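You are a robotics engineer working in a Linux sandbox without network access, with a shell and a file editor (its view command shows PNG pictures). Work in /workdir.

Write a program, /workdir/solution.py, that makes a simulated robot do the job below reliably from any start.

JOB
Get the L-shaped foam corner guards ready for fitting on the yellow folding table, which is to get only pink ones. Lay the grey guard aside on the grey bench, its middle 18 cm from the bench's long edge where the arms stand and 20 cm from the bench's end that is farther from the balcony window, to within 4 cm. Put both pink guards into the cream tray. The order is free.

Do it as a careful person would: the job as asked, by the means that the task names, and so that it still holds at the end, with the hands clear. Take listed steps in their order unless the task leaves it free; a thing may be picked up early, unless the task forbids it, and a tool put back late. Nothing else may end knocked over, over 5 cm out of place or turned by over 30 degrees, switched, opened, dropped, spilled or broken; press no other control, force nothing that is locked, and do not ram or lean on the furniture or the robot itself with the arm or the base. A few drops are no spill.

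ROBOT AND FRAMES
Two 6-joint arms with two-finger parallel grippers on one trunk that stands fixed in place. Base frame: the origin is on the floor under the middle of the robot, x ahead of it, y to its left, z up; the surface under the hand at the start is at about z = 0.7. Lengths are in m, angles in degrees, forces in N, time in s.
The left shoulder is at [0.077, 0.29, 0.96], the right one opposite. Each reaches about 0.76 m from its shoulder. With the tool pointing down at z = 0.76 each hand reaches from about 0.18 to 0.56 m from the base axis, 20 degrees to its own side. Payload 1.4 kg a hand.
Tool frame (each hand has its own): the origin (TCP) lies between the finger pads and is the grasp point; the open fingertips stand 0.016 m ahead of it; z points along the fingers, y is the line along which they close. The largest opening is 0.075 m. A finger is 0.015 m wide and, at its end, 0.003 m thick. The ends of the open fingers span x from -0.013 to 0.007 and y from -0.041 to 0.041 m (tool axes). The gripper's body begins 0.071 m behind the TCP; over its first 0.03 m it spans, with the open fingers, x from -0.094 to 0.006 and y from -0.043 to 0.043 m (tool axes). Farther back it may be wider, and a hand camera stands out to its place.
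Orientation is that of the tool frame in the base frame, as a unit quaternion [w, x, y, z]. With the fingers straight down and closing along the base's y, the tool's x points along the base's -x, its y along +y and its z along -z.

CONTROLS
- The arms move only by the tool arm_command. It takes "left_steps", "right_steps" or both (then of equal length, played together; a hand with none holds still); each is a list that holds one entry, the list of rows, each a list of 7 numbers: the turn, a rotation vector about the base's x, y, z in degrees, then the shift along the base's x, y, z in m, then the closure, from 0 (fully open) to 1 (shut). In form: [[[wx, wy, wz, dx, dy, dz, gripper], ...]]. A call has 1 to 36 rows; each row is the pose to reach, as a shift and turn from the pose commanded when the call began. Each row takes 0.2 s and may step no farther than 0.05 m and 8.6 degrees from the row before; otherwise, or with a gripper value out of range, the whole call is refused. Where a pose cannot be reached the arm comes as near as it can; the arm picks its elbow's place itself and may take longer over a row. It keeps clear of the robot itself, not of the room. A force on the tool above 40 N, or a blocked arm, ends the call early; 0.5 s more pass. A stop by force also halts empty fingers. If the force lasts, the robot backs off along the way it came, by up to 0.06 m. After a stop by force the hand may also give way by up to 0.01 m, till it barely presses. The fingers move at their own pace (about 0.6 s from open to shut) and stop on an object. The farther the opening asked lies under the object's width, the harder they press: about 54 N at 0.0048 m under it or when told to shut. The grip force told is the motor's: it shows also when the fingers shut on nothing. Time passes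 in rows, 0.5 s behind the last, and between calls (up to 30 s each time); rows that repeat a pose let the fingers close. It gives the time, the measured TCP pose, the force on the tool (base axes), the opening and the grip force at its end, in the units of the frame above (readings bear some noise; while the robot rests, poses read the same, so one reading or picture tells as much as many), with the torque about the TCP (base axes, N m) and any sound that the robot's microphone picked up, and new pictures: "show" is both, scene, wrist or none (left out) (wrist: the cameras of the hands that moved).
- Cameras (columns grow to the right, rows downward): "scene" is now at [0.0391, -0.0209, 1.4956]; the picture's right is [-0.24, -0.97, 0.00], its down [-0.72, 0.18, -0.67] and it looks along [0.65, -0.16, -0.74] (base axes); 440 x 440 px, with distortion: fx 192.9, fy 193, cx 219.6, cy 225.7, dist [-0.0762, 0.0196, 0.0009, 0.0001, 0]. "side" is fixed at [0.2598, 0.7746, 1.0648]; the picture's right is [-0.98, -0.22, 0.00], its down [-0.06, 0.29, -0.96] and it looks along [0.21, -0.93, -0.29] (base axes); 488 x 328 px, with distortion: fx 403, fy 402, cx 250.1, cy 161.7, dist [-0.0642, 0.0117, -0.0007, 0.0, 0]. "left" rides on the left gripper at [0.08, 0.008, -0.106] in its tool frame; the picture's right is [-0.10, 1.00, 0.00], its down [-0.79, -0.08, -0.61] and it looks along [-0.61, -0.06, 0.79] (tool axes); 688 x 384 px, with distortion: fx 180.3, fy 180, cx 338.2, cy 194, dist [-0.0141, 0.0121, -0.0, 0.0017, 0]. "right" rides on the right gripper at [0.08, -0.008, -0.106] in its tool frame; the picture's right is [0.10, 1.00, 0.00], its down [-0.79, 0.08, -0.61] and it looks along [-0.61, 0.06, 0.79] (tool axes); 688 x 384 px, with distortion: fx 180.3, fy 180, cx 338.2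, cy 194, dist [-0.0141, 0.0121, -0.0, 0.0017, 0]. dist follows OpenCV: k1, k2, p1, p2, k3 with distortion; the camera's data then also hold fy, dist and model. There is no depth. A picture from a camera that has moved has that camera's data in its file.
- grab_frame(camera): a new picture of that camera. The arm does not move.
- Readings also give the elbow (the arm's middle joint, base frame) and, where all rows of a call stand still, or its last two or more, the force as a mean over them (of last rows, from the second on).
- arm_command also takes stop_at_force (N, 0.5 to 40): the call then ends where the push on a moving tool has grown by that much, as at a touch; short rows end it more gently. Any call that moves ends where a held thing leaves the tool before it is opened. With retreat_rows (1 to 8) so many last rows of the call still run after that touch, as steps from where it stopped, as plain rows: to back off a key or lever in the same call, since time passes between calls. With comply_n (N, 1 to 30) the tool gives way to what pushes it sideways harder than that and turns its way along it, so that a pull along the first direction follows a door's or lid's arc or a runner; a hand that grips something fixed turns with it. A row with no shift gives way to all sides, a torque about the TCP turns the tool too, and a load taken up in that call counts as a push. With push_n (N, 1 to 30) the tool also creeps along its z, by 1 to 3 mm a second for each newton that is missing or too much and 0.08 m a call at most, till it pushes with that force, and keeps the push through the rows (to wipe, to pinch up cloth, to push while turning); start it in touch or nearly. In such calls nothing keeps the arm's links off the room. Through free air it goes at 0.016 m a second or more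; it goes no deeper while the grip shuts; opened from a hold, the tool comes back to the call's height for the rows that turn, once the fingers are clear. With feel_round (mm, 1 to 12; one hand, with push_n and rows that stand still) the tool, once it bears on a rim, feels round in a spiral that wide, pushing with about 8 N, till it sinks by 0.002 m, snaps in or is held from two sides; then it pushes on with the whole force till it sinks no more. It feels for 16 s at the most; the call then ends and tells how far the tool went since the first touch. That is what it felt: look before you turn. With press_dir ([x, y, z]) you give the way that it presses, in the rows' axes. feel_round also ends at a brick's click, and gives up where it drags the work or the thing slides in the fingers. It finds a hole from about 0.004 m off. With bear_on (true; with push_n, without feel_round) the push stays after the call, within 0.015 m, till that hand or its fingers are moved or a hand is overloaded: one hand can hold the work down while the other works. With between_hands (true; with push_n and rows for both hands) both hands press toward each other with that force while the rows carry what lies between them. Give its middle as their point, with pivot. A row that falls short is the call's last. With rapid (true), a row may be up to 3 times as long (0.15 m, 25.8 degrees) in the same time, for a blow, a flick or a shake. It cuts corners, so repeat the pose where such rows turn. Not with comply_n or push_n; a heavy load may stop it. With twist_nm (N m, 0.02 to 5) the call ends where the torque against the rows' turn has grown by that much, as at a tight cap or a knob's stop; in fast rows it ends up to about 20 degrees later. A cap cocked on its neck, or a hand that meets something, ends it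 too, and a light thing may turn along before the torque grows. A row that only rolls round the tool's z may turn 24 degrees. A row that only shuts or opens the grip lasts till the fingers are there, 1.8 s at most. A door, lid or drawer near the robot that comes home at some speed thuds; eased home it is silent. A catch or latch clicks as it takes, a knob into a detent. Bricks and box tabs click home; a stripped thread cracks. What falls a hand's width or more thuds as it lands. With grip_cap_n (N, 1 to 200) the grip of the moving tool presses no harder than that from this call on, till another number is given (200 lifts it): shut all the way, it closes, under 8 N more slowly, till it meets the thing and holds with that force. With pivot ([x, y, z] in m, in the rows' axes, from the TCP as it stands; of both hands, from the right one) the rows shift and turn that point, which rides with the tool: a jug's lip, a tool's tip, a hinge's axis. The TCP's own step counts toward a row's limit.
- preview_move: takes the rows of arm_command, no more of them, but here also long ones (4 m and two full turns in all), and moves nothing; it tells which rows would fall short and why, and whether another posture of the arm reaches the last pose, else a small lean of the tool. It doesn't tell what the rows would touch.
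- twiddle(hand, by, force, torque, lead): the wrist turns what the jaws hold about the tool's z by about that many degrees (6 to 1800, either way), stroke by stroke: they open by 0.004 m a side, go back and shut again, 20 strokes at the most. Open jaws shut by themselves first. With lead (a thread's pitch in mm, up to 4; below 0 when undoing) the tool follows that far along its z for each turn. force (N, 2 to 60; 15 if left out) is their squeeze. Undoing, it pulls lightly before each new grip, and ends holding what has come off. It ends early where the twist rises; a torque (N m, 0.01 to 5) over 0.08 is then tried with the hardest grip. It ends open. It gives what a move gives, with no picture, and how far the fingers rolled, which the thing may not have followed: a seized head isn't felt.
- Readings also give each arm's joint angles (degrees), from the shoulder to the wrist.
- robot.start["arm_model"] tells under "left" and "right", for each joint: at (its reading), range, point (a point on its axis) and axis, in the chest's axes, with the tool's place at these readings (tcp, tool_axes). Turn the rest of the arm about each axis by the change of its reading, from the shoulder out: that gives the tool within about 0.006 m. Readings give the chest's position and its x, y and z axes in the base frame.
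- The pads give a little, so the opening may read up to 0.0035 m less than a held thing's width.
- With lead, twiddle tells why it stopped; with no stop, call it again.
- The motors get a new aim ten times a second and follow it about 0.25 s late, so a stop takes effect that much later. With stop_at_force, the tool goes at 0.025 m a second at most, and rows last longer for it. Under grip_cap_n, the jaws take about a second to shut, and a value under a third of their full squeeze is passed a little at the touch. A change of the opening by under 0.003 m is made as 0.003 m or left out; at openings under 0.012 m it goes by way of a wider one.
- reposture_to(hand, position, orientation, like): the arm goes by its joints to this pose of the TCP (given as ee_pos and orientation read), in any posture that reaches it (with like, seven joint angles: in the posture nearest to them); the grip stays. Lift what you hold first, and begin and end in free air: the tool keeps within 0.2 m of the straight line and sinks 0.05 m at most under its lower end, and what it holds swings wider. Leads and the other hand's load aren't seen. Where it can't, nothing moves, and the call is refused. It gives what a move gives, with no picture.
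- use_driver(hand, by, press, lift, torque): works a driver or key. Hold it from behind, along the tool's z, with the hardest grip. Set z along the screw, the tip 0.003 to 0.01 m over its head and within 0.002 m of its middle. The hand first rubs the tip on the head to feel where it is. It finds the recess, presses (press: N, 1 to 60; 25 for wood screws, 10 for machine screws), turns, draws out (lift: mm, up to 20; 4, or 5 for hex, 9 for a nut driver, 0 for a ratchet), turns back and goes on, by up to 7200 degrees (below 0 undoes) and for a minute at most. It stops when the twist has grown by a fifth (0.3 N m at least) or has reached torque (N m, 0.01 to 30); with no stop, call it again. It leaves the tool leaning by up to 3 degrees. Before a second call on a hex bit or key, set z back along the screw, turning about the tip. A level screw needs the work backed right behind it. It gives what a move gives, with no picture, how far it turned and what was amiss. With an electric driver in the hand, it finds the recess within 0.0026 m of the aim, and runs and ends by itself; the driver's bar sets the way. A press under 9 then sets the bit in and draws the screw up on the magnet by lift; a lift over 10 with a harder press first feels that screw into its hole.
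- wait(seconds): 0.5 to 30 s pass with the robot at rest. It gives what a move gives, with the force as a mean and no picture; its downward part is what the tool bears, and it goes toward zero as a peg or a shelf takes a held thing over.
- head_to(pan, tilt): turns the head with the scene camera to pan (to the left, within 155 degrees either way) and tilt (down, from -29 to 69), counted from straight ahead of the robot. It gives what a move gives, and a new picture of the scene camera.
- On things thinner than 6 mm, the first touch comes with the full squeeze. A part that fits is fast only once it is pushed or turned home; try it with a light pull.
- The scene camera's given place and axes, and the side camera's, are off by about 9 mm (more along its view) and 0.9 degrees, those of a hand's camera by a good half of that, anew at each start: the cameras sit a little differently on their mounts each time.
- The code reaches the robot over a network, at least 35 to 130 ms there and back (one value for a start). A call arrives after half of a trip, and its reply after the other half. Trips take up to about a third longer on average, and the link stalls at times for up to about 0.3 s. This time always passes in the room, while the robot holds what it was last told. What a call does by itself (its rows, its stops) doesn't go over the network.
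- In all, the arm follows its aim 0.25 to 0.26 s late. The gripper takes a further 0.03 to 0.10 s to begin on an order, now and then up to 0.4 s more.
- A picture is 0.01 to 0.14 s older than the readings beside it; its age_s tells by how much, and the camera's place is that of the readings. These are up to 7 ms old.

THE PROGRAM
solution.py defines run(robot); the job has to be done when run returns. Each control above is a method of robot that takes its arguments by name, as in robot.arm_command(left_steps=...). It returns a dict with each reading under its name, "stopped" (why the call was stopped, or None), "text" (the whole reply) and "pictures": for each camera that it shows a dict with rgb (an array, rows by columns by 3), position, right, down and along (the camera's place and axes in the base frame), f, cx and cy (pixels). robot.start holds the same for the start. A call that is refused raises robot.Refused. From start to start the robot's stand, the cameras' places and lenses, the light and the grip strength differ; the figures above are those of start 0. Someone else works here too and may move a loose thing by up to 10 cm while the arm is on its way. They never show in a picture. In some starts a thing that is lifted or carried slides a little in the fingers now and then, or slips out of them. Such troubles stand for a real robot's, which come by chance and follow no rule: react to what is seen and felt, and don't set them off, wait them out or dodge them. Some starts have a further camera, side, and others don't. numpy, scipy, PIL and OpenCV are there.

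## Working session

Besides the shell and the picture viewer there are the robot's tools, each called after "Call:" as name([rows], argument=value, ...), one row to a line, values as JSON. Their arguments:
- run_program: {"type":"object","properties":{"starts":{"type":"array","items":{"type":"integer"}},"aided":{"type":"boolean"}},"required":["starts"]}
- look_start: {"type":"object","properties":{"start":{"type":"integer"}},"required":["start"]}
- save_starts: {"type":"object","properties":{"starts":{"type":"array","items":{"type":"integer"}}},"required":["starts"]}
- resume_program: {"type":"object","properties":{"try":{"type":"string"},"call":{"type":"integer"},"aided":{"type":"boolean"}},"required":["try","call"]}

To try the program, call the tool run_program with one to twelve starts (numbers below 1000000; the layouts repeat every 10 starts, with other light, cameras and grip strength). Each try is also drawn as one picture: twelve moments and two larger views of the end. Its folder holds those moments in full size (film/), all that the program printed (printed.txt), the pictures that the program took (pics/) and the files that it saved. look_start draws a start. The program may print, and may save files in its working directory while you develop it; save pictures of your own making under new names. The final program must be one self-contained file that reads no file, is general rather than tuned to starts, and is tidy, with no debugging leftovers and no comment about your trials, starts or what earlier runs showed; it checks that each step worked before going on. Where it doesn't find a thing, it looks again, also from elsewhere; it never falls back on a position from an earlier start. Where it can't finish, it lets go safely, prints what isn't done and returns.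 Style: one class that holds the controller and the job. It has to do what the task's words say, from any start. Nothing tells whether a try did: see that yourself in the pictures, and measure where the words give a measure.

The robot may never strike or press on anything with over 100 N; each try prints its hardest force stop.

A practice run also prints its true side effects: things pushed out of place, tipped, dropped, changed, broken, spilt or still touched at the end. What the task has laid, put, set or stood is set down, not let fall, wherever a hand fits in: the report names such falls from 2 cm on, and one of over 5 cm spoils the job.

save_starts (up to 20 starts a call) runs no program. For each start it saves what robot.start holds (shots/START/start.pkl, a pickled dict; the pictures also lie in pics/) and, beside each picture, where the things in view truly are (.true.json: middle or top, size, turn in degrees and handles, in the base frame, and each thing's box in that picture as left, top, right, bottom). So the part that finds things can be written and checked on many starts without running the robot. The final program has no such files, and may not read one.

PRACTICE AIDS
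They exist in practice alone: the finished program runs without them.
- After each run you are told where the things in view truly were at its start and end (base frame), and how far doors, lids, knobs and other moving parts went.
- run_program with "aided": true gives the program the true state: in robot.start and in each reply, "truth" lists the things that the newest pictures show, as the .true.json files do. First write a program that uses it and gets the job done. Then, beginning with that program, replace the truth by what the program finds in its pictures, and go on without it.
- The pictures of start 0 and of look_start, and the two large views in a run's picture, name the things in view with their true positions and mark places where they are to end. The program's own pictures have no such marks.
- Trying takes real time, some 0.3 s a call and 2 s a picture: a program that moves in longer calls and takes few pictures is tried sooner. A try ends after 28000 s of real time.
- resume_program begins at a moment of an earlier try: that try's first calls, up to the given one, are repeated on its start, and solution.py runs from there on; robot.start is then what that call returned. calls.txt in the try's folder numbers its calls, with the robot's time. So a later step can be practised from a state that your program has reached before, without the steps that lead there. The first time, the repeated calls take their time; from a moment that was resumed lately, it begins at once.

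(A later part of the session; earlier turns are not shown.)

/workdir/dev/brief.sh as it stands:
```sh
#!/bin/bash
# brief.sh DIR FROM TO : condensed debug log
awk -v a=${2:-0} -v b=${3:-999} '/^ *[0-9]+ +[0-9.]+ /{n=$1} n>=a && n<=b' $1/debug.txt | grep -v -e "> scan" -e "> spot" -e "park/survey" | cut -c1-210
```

```bash
cd /workdir; wc -l dev/core.py; dev/brief.sh runs/064_start145 80 95 | cut -c1-600
```

```text
947 dev/core.py
 83  328.8 head_to {'pan': -8, 'tilt': 55}
      truth spare corner guard [0.499, -0.329, 0.717] 7.0 90
      truth corner guard [0.427, -0.099, 0.726] 8.0 117
      truth guard tray [0.479, -0.131, 0.717] 1.0 0
      truth corner guard [0.421, 0.112, 0.717] 259.0 90
      > survey bench [0.4698 0.0562 0.1] tray [0.4855 -0.1316 0.7] grey [0.5061 -0.3292 8.2] pinks ([0.4286 0.1136 84.3], [0.4375 -0.1034 182.9]) offset [  0. -10.   0.]
      > next_move (pink, [0.4375 -0.1034 182.9], (right, 1, 1, 25), [0.4405 -0.4239 120.1])
 84  338.7 hover/transfer        right  [ 0.3117 -0.2847  0.9026] [-1.6, -0.3, -0.7] 0.0658 0.1 
 85  339.9 hover/transfer        right  [ 0.3423 -0.2715  0.8653] [-0.4, -0.8, 2.0] 0.0658 0.0 
      > sight_guard guess [0.4375 -0.1034 182.9] -> ([0.4318 -0.1053 191.7], 0.001)
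 86  343.9 close_in/transfer     right  [ 0.4252 -0.1337  0.764 ] [-1.0, -1.3, 1.1] 0.0658 0.0 
      > sight_guard guess [0.4318 -0.1053 191.7] -> None
      > sight_leaning guess [0.4375 -0.1034 182.9] -> ([0.4400 -0.0726 106.2], 0.030, 0.025)
 87  357.3 hover/lay_flat        right  [ 0.3036 -0.2291  0.9019] [2.6, 1.9, -0.7] 0.0658 0.1 
 88  358.5 hover/lay_flat        right  [ 0.3266 -0.2166  0.8636] [-2.7, -0.6, 1.8] 0.0658 0.1 
 89  361.9 lay_flat/transfer     right  [ 0.4144 -0.0685  0.7939] [-3.0, -3.9, 0.2] 0.0658 0.0 
 90  363.3 pick/lay_flat         right  [ 0.4152 -0.0674  0.7559] [0.2, -0.5, 1.8] 0.0658 0.1 
 91  368.1 set_gap/pick          right  [ 0.416  -0.0681  0.7557] [1.4, -0.1, 1.2] 0.0164 8.2 
      > pick True aim [ 0.4128 -0.0694  0.7547]
 92  371.1 carry/lay_flat        right  [ 0.3449 -0.2023  0.8755] [1.1, 1.3, 1.4] 0.0 7.1 stopped in row 9 (right hand): the held thing left the tool; the commanded pose is now the measured one
     TEXT ['heard: thud', 'stopped in row 9 (right hand): the held thing left the tool; the commanded pose is now the measured one']
 93  372.7 set_gap/let_go        right  [ 0.3448 -0.202   0.8754] [0.6, 0.4, -0.8] 0.0455 0.0 
      > transfer slipped True
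 95  376.6 head_to {'pan': -8, 'tilt': 55}
      truth spare corner guard [0.499, -0.329, 0.717] 7.0 90
      truth corner guard [0.221, -0.354, 0.017] 119.0 90
      truth guard tray [0.477, -0.13, 0.717] 2.0 0
      truth corner guard [0.421, 0.112, 0.717] 259.0 90
```

```bash
cd /workdir; sed -n 1,420p dev/core.py
```

```text
"""Lay the grey corner guard aside on the bench and put both pink guards into the tray.

The head camera finds the window, the bench, the tray and the guards by their colours and outlines. One
guard is moved at a time, guided by the hand's camera, and the bench is looked over again after each move.
A pose is (x, y, turn) in the base frame; a guard at turn 0 opens toward +x.
"""
from contextlib import suppress

import cv2
import numpy as np
from scipy import ndimage
from scipy.spatial.transform import Rotation

UP = np.array([0.0, 0.0, 1.0])
TOP = 0.70

# Sizes of the things. SECTION is the cut through a guard's leg, as (inward, up).
BENCH = np.array([0.29, 1.21])
TRAY, RIM = np.array([0.17, 0.19]), 0.035
APEX, BEVEL, LEG, WIDE, TALL = -0.0392, 0.0097, 0.0657, 0.0348, 0.034
SECTION = np.array([[34.8, 27.2], [27, 34], [17.2, 33.6], [9.3, 30.7], [2.8, 25.3],
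                    [0, 17], [1, 7.6], [7.5, 0.2], [17.2, 0], [22.4, 8]]) / 1000

# The grey guard's place, from the bench's near edge and from its end that is farther from the window.
ASIDE = np.array([0.18, 0.20])
ASIDE_TOLERANCE = 0.028

# The hand in tool axes; a finger's y counts from its pad.
FINGERTIP = np.array([[8, 0.4, 16], [8, 3.4, 16], [-2, 0.4, 16], [9, 0.4, -12], [9, 7.4, -12], [-25, 0.4, -12]]) / 1000
FINGER = np.vstack([FINGERTIP, [[x, y, -0.057] for x in (-0.05, 0.02) for y in (0, 0.028)]])
PALM = np.array([[x, y, z] for x in (-0.094, 0.02) for y in (-0.06, 0.06) for z in (-0.09, -0.06)])

# A guard is held across one leg. A grip is (hand, leg, flip, lean); the lean from upright is in degrees.
GRIP_AT, GRIP_HEIGHT, GRIP_FORCE = np.array([0.0106, 0.0252]), 0.025, 9
FULL_OPEN, PICK_OPEN, DROP_OPEN, PINCH, HELD = 0.075, 0.066, 0.046, 0.013, (0.008, 0.042)
LEAN_COST = {10: 0.012, 15: 0.008, 20: 0.003, 25: 0, 30: 0, 35: 0.03, 40: 0.05}

# Lifts above the grip: to carry over the rim, to carry in the open, to stay over the rim, to take a guard by its top.
CARRY, CARRY_LOW, OVER_RIM, SHALLOW = 0.065, 0.035, 0.031, 0.011

# A fallen guard may stand on one leg or lean on something: (tilt, heading of the tilt's axis) in degrees.
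STANDING = [(tilt, way) for tilt in (70, 86) for way in (225, 315)]
LEANING = [(tilt, way) for tilt in (25, 48) for way in range(0, 360, 45)]

# How far its upper leg comes forward as it rolls flat, for each metre that it is raised, and the lift to push it over at.
ROLL, STROKE = 1.3, 0.04

# Colour mixes, and for each kind of outline the mix that is higher inside and the weight of plain shading.
LIGHT, RED, YELLOW = np.array([1, 1, 1]) / 3, np.array([1, -1, 0]), np.array([0, 1, -1])
CONTRAST = {"pink": (2 * RED, 0.2), "grey in tray": (-3 * YELLOW, 0.5), "grey": (0.4 * LIGHT, 0.6),
            "tray": (4 * YELLOW + 0.4 * LIGHT, 0.2), "fingers": (-LIGHT, 0)}
HEAD_VIEWS = [(-8, 55), (-25, 50), (10, 50), (-8, 42), (-8, 66)]
HAND_VIEWS = [("right", -0.2), ("right", -0.4), ("left", 0.0), ("left", 0.2)]
AROUND = np.radians(np.arange(0, 360, 15))

# How many moves are made at the most, and how many may fail in a row before another guard goes first.
ROUNDS, PATIENCE = 40, 6


class GuardSorter:
    def __init__(self, robot):
        self.robot = robot
        self.reading = robot.start
        self.aim = {hand: self.tool(hand) for hand in ("left", "right")}
        self.gap = {hand: FULL_OPEN for hand in self.aim}
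        self.arms = {hand: self.arm_geometry(robot.start, hand) for hand in self.aim}
        self.mount = {}
        self.head_offset = np.zeros(3)
        self.window = self.bench = self.tray = self.grey = None
        self.pinks = []
        self.slipped = {}
        self.grips = [(hand, leg, flip, lean) for hand in self.arms for leg in (1, -1) for flip in (0, 1) for lean in LEAN_COST]
        self.failed = []
        self.guard_shape = [
            np.c_[self.on_leg(leg, np.r_[np.maximum(SECTION[:, 0], BEVEL), np.full(len(SECTION), LEG)], np.tile(SECTION[:, 0], 2)),
                  np.tile(SECTION[:, 1], 2)] for leg in (1, -1)]
        self.guard_outline = np.vstack([
            self.on_leg(leg, [0.006, 0.026, 0.046, LEG, LEG, LEG], [0, 0, 0, 0, WIDE / 2, WIDE]) for leg in (1, -1)])

    # Geometry on the bench

    @staticmethod
    def to_world(pose, points):
        pose = np.asarray(pose)
        c, s = np.cos(pose[..., 2, None]), np.sin(pose[..., 2, None])
        x, y = points[..., 0], points[..., 1]
        return np.stack([pose[..., 0, None] + c * x - s * y, pose[..., 1, None] + s * x + c * y], -1)

    @staticmethod
    def to_local(pose, points):
        c, s = np.cos(pose[2]), np.sin(pose[2])
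        return (points - pose[:2]) @ np.array([[c, -s], [s, c]])

    @staticmethod
    def apart(first, second):
        return np.linalg.norm(first[..., :2] - second[..., :2], axis=-1)

    @staticmethod
    def turned(first, second):
        return np.abs(np.angle(np.exp(1j * (first[..., 2] - second[..., 2]))))

    @staticmethod
    def on_leg(leg, along, inward):
        along, inward = np.broadcast_arrays(along, inward)
        return np.stack([APEX + (along + inward) / np.sqrt(2), leg * (along - inward) / np.sqrt(2)], -1)

    @staticmethod
    def box_shape(size, height):
        return [np.array([[x * size[0], y * size[1], z] for x in (-0.5, 0.5) for y in (-0.5, 0.5) for z in (0, height)])]

    def tipped_shape(self, over, tilt=0.0, way=0.0):
        """A guard's shape, upside down if over, tilted about the level axis at this heading, resting on the bench."""
        turn = Rotation.from_rotvec([tilt * np.cos(way), tilt * np.sin(way), 0]) * Rotation.from_rotvec([over * np.pi, 0, 0])
        points = turn.apply(np.vstack(self.guard_shape) - TALL / 2 * UP)
        return np.split(points - points[:, 2].min() * UP, 2)

    def advanced(self, pose, distance):
        """A guard's pose, shifted along its leg 1."""
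        return np.r_[self.to_world(pose, np.full((1, 2), distance / np.sqrt(2)))[0], pose[2]]

    def stand(self, pose, points):
        return np.c_[self.to_world(pose, points), points[:, 2] + TOP]

    def box_distance(self, pose, size, points):
        beyond = np.abs(self.to_local(pose, points)) - np.asarray(size) / 2
        return np.linalg.norm(np.maximum(beyond, 0), axis=-1) + np.minimum(beyond.max(-1), 0)

    def guard_distance(self, pose, points):
        local = self.to_local(pose, points)
        legs = [np.r_[self.on_leg(leg, LEG / 2, WIDE / 2), leg * np.pi / 4] for leg in (1, -1)]
        return np.minimum(*[self.box_distance(leg, (LEG, WIDE), local) for leg in legs])

    def wall_distance(self, tray, poses, points):
        """Distance of points from the tray's walls; negative beyond them, as seen from a guard at these poses."""
        return np.sign(self.box_distance(tray, TRAY, poses[..., None, :2])) * self.box_distance(tray, TRAY, points)

    def in_tray(self, pose):
        return self.box_distance(self.tray, TRAY, self.to_world(pose, self.guard_outline)).max() < 0.008

    def aside(self):
        return np.r_[self.to_world(self.bench, (ASIDE - BENCH / 2) * [[1, self.window]])[0], self.bench[2]]

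    # Pictures

    @staticmethod
    def make_view(picture, shift):
        lens = np.array([[picture["f"], 0, picture["cx"]], [0, picture.get("fy", picture["f"]), picture["cy"]], [0, 0, 1]])
        rgb = cv2.undistort(picture["rgb"].astype(np.float32) + 6, lens, np.array(picture.get("dist", np.zeros(5)), float))
        seen = cv2.erode(np.uint8(rgb.min(2) > 5.9), np.ones((5, 5)), borderValue=0) > 0
        eye = np.array(picture["position"]) + shift
        axes = np.array([picture["right"], picture["down"], picture["along"]], float).T
        return dict(rgb=np.maximum(rgb, 6), seen=seen, lens=lens, eye=eye, axes=axes, pivot=eye)

    @staticmethod
    def project(view, points):
        local = (points - view["eye"]) @ view["axes"]
        return (local / np.maximum(local[..., 2:], 1e-3)) @ view["lens"][:2].T

    @staticmethod
    def cast(view, points, height):
        eye = view["eye"]
        return eye[:2] + (points - eye)[:, :2] * ((height - eye[2]) / (points[:, 2:] - eye[2]))

    @staticmethod
    def sample(image, pixels):
        return cv2.remap(np.float32(image), np.float32(np.clip(pixels, -1e4, 1e4)), None, cv2.INTER_LINEAR)

    def flat_pixels(self, view, frame, xs, ys, height=TOP):
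        """Pixels of a level grid, with its rows along ys and its columns along xs."""
        grid = np.stack(np.meshgrid(xs, ys), -1)
        return self.project(view, np.dstack([self.to_world(frame, grid), np.full(grid.shape[:2], height)]))

    def cover(self, view, parts, grow):
        mask = np.zeros(view["seen"].shape, np.uint8)
        for part in parts:
            corners = np.clip(self.project(view, part), -5000, 5000)
            cv2.fillConvexPoly(mask, cv2.convexHull(np.int32(np.round(corners))), 1)
        return cv2.dilate(mask, np.ones((2 * grow + 1,) * 2)) > 0

    def silhouette(self, view, shape, pose, grow):
        return self.cover(view, [self.stand(pose, part) for part in shape], grow)

    def add_features(self, view):
        """Make maps in which each kind of thing stands out, with the bench's top as the neutral colour."""
        pixels = self.flat_pixels(view, self.bench, *np.linspace(-0.45, 0.45, 60) * BENCH[:, None])
        shown = self.sample(view["seen"], pixels) > 0.99
        colours = self.sample(cv2.GaussianBlur(view["rgb"], (0, 0), 2), pixels)[shown] if shown.any() else view["rgb"][view["seen"]]
        tint = cv2.GaussianBlur(view["rgb"], (0, 0), 0.8) / np.median(colours, 0)
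        tone = np.log(tint)
        view["features"] = {
            "pink": np.clip(np.minimum(tone @ RED, 0.7 * tint @ RED) / 0.1, 0, 2.2),
            "tray": np.clip(tint @ YELLOW / 0.05, -1, 3),
            "grey in tray": -tone @ YELLOW / 0.04,
            "grey": tone @ LIGHT / 0.15}
        view["pink"] = cv2.dilate(np.uint8(view["features"]["pink"] > 1.3), np.ones((3, 3))) > 0
        return view

    @staticmethod
    def masked(view, usable):
        return dict(view, seen=view["seen"] & usable)

    def without(self, view, guards):
        return self.masked(view, ~self.cover(view, [self.stand(guard, leg) for guard in guards for leg in self.guard_shape], 1))

    def search(self, view, shape, kind, frame, span, turns, cell=0.003):
        """Find the pose near frame at which the shape stands out best from a band around it."""
        height = TOP + TALL / 2
        radius = int((np.linalg.norm(shape[0][:, :2], axis=1).max() + 0.06) / cell)
        count = np.int32(np.asarray(span) / cell)
        pixels = self.flat_pixels(view, frame, *[np.arange(-n - radius, n + radius + 1) * cell for n in count], height)
        weight, value = self.sample(view["seen"], pixels), self.sample(view["features"][kind], pixels)
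        value -= np.sum(value * weight) / (weight.sum() + 1e-6)
        layers = weight, weight * value, weight * value ** 2
        best = -1.0, frame
        for turn in turns:
            inner = np.zeros((2 * radius + 1,) * 2, np.uint8)
            for part in shape:
                shadow = self.to_local(frame, self.cast(view, self.stand(frame + [0, 0, turn], part), height))
                cv2.fillConvexPoly(inner, cv2.convexHull(np.int32((shadow / cell + radius) * 16)), 1, shift=4)
            band = (cv2.distanceTransform(1 - inner, cv2.DIST_L2, 5) < 0.012 / cell) & (inner == 0)
            sums = np.array([[cv2.matchTemplate(layer, np.float32(region / max(region.sum(), 1)), cv2.TM_CCORR)
                              for region in (inner, band)] for layer in layers])
            share = np.maximum(sums[0], 1e-3)
            mean = sums[1] / share
            scatter = np.maximum(sums[2] / share - mean ** 2, 0).sum(0)
            step = mean[0] - mean[1]
            score = step / np.sqrt(step ** 2 + 2 * scatter + 1) * np.minimum(share[0] / 0.6, 1) * np.minimum(share[1] / 0.35, 1)
            row, column = np.unravel_index(score.argmax(), score.shape)
            if score[row, column] > best[0]:
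                place = self.to_world(frame, (np.array([[column, row]]) - count) * cell)[0]
                best = float(score[row, column]), np.r_[place, frame[2] + turn]
        return best

    def contour(self, view, shape, pose):
        """Points and tangents, in the shape's own frame, along its outline as the camera sees it."""
        shadows = [np.float32(self.cast(view, self.stand(pose, part), TOP)) for part in shape]
        points, tangents = [], []
        for index, part in enumerate(shape):
            corners = cv2.convexHull(shadows[index], returnPoints=False).ravel()
            loop = part[np.r_[corners, corners[0]]]
            lengths = np.linalg.norm(np.diff(loop, axis=0), axis=1) + 1e-9
            ends = np.cumsum(lengths)
            marks = (np.arange(80) + 0.5) / 80 * ends[-1]
            side = np.searchsorted(ends, marks)
            along = (loop[side + 1] - loop[side]) / lengths[side, None]
            spots = loop[side + 1] - along * (ends[side] - marks)[:, None]
            keep = np.ones(len(spots), bool)
            for other in shadows[:index] + shadows[index + 1:]:
                hull = cv2.convexHull(other)
                keep &= [cv2.pointPolygonTest(hull, spot, True) < -0.001 for spot in self.cast(view, self.stand(pose, spots), TOP).tolist()]
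            points.append(spots[keep])
            tangents.append(along[keep])
        return np.vstack(points), np.vstack(tangents)

    def edges(self, view, points, ahead, mix, shade, reach):
        """Look across an outline for its edges: their pixels, normals, trust and which are in sight."""
        pixels = self.project(view, points)
        along = self.project(view, ahead) - pixels
        along /= np.linalg.norm(along, axis=1, keepdims=True) + 1e-9
        normal = along[:, ::-1] * [-1, 1]
        offsets = np.arange(-reach - 2, reach + 2.1, 0.5)
        line = pixels[:, None] + offsets[:, None] * normal[:, None]
        colours = np.mean([self.sample(view["rgb"], line + k * along[:, None]) for k in range(-2, 3)], 0)
        slope = -2 * ndimage.gaussian_filter1d(colours, 1.6, axis=1, order=1, mode="nearest") / (colours.mean(1, keepdims=True) + 1)
        seen = self.sample(view["seen"], line) > 0.99
        strength = seen * (np.maximum((slope * mix[..., None, :]).sum(-1), 0) + shade * np.abs(slope @ LIGHT))
        peak = 4 + (strength * (1 - 0.5 * (offsets / (reach + 2)) ** 2))[:, 4:-4].argmax(1)
        before, top, after = (strength[np.arange(len(peak)), peak + k] for k in (-1, 0, 1))
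        shift = np.clip(0.5 * (before - after) / (before - 2 * top + after - 1e-9), -1, 1)
        shown = seen[:, np.abs(offsets) <= 2].all(1)
        trust = np.clip(top / 0.06, 0, 1) * (top >= np.maximum(before, after)) * shown
        return pixels + (offsets[peak] + 0.5 * shift)[:, None] * normal, normal, trust, shown

    def placed(self, view, pose, points, change):
        """The points of a thing at pose after a change: (x, y, turn) of the thing, (rise, roll, pitch) of the bench."""
        change = np.atleast_2d(change)
        spots = np.dstack([self.to_world(pose + change[:, :3], points), points[:, 2] + TOP + change[:, 3:4]])
        tilts = Rotation.from_rotvec(np.c_[change[:, 4:], np.zeros(len(change))]).as_matrix()
        return view["pivot"] + (spots - view["pivot"]) @ tilts.transpose(0, 2, 1)

    def fit(self, view, pose, outline, spread, reach, change=np.zeros(6)):
        """Fit a change (see placed) of about the size of spread to the edges within reach pixels.

        Returns the share of the outline that lies on edges, the pose and the levelled view.
        """
        spread = np.asarray(spread) + 1e-7
        state = change / spread
        for reach in np.round(np.linspace(reach, 2, 5)):
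            points, tangents, mix, shade = outline(pose + (state * spread)[:3])
            spots, ahead = (self.placed(view, pose, points + k * tangents, state * spread)[0] for k in (0, 1e-4))
            found, normal, trust, shown = self.edges(view, spots, ahead, mix, shade, reach)
            for _ in range(4):
                nudged = (state + 1e-3 * np.eye(7, 6, -1)) * spread
                misses = ((self.project(view, self.placed(view, pose, points, nudged)) - found) * normal).sum(2)
                miss, slopes = misses[0], (misses[1:] - misses[0]) * 1e3
                weight = trust / (1 + (miss / (0.25 * reach + 0.3)) ** 2) * 25 / max(shown.sum(), 25)
                state = state - np.linalg.solve(slopes * weight @ slopes.T + np.eye(6), slopes @ (weight * miss) + state)
        quality = np.sum(trust * (np.abs(miss) < 1.5)) / max(shown.sum(), 0.4 * len(points))
        change = state * spread
        back = Rotation.from_rotvec([*change[4:], 0]).inv().as_matrix()
        eye = view["pivot"] + back @ (view["eye"] - view["pivot"]) - change[3] * UP
        return quality, pose + change[:3], dict(view, eye=eye, axes=back @ view["axes"], rise=change[3])

    def scan(self, view, pose, outline, spread):
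        """Like fit, but from the likeliest of many changes, drawn ever closer round the best so far."""
        tone = np.log(cv2.GaussianBlur(view["rgb"], (0, 0), 1.0))
        points, tangents, mix, shade = (part[::2] if np.ndim(part) and len(part) > 3 else part for part in outline(pose))
        random = np.random.default_rng(0)
        best = np.zeros((1, 6))
        for scale, width in ((1, 6), (0.25, 5), (0.12, 4), (0.06, 3)):
            changes = np.vstack([best, best[random.integers(len(best), size=4000)] + scale * random.normal(size=(4000, 6)) * spread])
            pixels, ahead = (self.project(view, self.placed(view, pose, points + k * tangents, changes)) for k in (0, 1e-4))
            across = (ahead - pixels)[..., ::-1] * [-1, 1]
            across *= width / (np.linalg.norm(across, axis=2, keepdims=True) + 1e-9)
            step = self.sample(tone, pixels - across) - self.sample(tone, pixels + across)
            strength = np.minimum((np.maximum((step * mix).sum(2), 0) + shade * np.abs(step @ LIGHT)) / 0.25, 1)
            seen = self.sample(view["seen"], pixels)
            score = (strength * seen).sum(1) / np.maximum(seen.sum(1), 0.4 * len(points))
            score -= 0.004 * ((changes / (np.asarray(spread) + 1e-7)) ** 2).sum(1)
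            best = changes[np.argsort(-score)[:40]]
        return max((self.fit(view, pose, outline, spread, 8, change) for change in best[::8]), key=lambda fit: fit[0])

    def outline(self, view, shape, kind):
        return lambda pose: (*self.contour(view, shape, pose), *CONTRAST[kind])

    # Looking around

    def find_window(self):
        """The window's side, 1 for left and -1 for right: above eye level a wall is plain, a window full of upright edges."""
        def busyness(side):
            self.reading = self.robot.head_to(pan=90 * side, tilt=0)
            picture = self.reading["pictures"]["scene"]
            tone = np.log(cv2.GaussianBlur(np.float32(picture["rgb"][..., 2]), (0, 0), 1.5) + 6)
            return np.abs(np.diff(tone[int(picture["cy"] - 0.3 * picture["f"]):int(picture["cy"])])).mean()
        return max((1, -1), key=busyness)

    def find_bench_corner(self, view, cell=0.004):
        """The bench's near right corner: the floor is yellower than its top, the cloth behind it lighter."""
        tone = np.log(cv2.GaussianBlur(view["rgb"], (0, 0), 0.8))
        yellow, light = tone @ YELLOW, tone @ LIGHT
        xs, ys, width = np.arange(0.1, 1.0, cell), np.arange(-0.95, 0.45, cell), int(round(BENCH[0] / cell))
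        options = []
        for turn in np.radians(np.arange(-30, 31)):
            pixels = self.flat_pixels(view, [0, 0, turn], xs, ys[ys > -0.4][::3])
            tones, seen = self.sample(np.dstack([yellow, light]), pixels), self.sample(view["seen"], pixels) > 0.99
            step = (tones[:, 3:] - tones[:, :-3]) * (seen[:, 3:] & seen[:, :-3])[..., None]
            near, far = np.clip(step / [-0.06, 0.3], -1, 1).mean(0).T
            score = ndimage.maximum_filter1d(near, 7)[:-width] + far[width:]
            options.append((score.max(), turn, score.argmax() + 2))
        _, turn, edge = max(options)
        pixels = self.flat_pixels(view, [0, 0, turn], xs[edge + 3:edge + width - 3], ys)
        lanes = np.array([lane.mean(1) for lane in np.array_split(self.sample(yellow, pixels), 8, axis=1)])
        steps = sum(ndimage.correlate1d(lanes, np.r_[np.ones(n), 0, -np.ones(n)] / n, axis=1, mode="nearest") for n in (5, 30))
        seen = ndimage.minimum_filter1d(self.sample(view["seen"], pixels).min(1), 61)
        end = (np.sort(steps, 0)[:2].mean(0) * seen).argmax()
        return np.r_[self.to_world([0, 0, turn], np.array([[xs[edge], ys[end]]]))[0], turn]

    @staticmethod
    def bench_outline(_pose):
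        corners = np.array([[-1, 1, 0], [-1, -1, 0], [1, -1, 0], [1, 1, 0]]) * np.r_[BENCH / 2, 0]
        sides = zip(corners, np.roll(corners, -1, 0), (70, 35, 70, 20), (LIGHT, -3 * YELLOW, -LIGHT, -LIGHT))
        rows = [(start + share * (end - start), end - start, mix)
                for start, end, count, mix in sides for share in np.linspace(0.04, 0.96, count)]
        return *(np.array(column) for column in zip(*rows)), 0

    def spot(self, view, shape, kind, frame, span, turns):
        """Search a whole region for a thing: how well it stands out, and its pose."""
        score, pose = self.search(view, shape, kind, frame, span, turns)
        quality, pose, _ = self.fit(view, pose, self.outline(view, shape, kind), (0.03, 0.03, 0.3, 0, 0, 0), 2)
        return min(score, quality + 0.15), pose

    def find_things(self, quality, bench, view):
        """Add what a view, levelled on the bench's outline, shows to the things that are still missing."""
        if quality < 0.55:
            return
        if self.bench is None:
            self.bench = bench
        view = self.add_features(dict(view, eye=view["eye"] + (self.bench - bench) * [1, 1, 0]))
        bench = np.r_[self.bench[:2], bench[2]]
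        dull, tray_shape = self.masked(view, ~view["pink"]), self.box_shape(TRAY, RIM)
        if self.tray is None:
            score, tray = self.spot(dull, tray_shape, "tray", bench, (0.1, 0.5), np.radians(np.arange(-90, 90, 6)))
            if score < 0.55:
                return
            self.tray = tray
        while len(self.pinks) < 2:
            score, pink = self.spot(self.without(view, self.pinks), self.guard_shape, "pink", bench, BENCH / 2 + 0.02, AROUND)
            if score < 0.45 or any(self.apart(pink, other) < 0.025 for other in self.pinks):
                break
            self.pinks.append(pink)
        if self.grey is None:
            inside = self.masked(dull, self.silhouette(view, tray_shape, self.tray, 0))
            outside = self.masked(dull, self.silhouette(view, self.box_shape(BENCH - 0.015, 0), bench, 0)
                                  & ~self.silhouette(view, tray_shape, self.tray, 2))
            found = [self.spot(outside, self.tipped_shape(over), "grey", bench, BENCH / 2, AROUND) for over in (0, 1)]
            found.append(self.spot(inside, self.guard_shape, "grey in tray", self.tray, TRAY / 2 - 0.015, AROUND))
            score, grey = max(found, key=lambda option: option[0])
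            self.grey = grey if score > 0.55 else None

    def look_with_head(self, pan, tilt):
        self.reading = self.robot.head_to(pan=pan, tilt=tilt)
        view = self.make_view(self.reading["pictures"]["scene"], self.head_offset)
        corner = self.find_bench_corner(view)
        bench = np.r_[self.to_world(corner, BENCH[None] / 2)[0], corner[2]]
        self.find_things(*self.fit(view, bench, self.bench_outline, (0.03, 0.03, 0.1, 0.012, 0.012, 0.012), 5))

    def look_with_hand(self, hand, along):
        """Look from a hand at the stretch of the bench below it."""
        stretch = np.r_[self.to_world(self.bench, np.array([[0, along]]))[0], self.bench[2]]
        place = self.stand(stretch, np.array([[-0.04, 0, 0.2]]))[0]
        self.move(hand, [(place, self.tool_axes(stretch[2], 30))], 0.045, show="wrist")
        quality, bench, view = self.scan(self.hand_view(hand), self.bench, self.bench_outline, (0.008, 0.008, 0.04, 0.006, 0.04, 0.04))
        self.find_things(quality, bench, self.masked(view, self.silhouette(view, self.box_shape((BENCH[0], 0.4), 0.05), stretch, 0)))
        self.park(hand)

    def survey(self):
        """With both hands out of the way, find everything afresh, from other viewpoints while something is missing."""
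        for hand in self.arms:
            self.park(hand)
        self.bench = self.tray = self.grey = None
```

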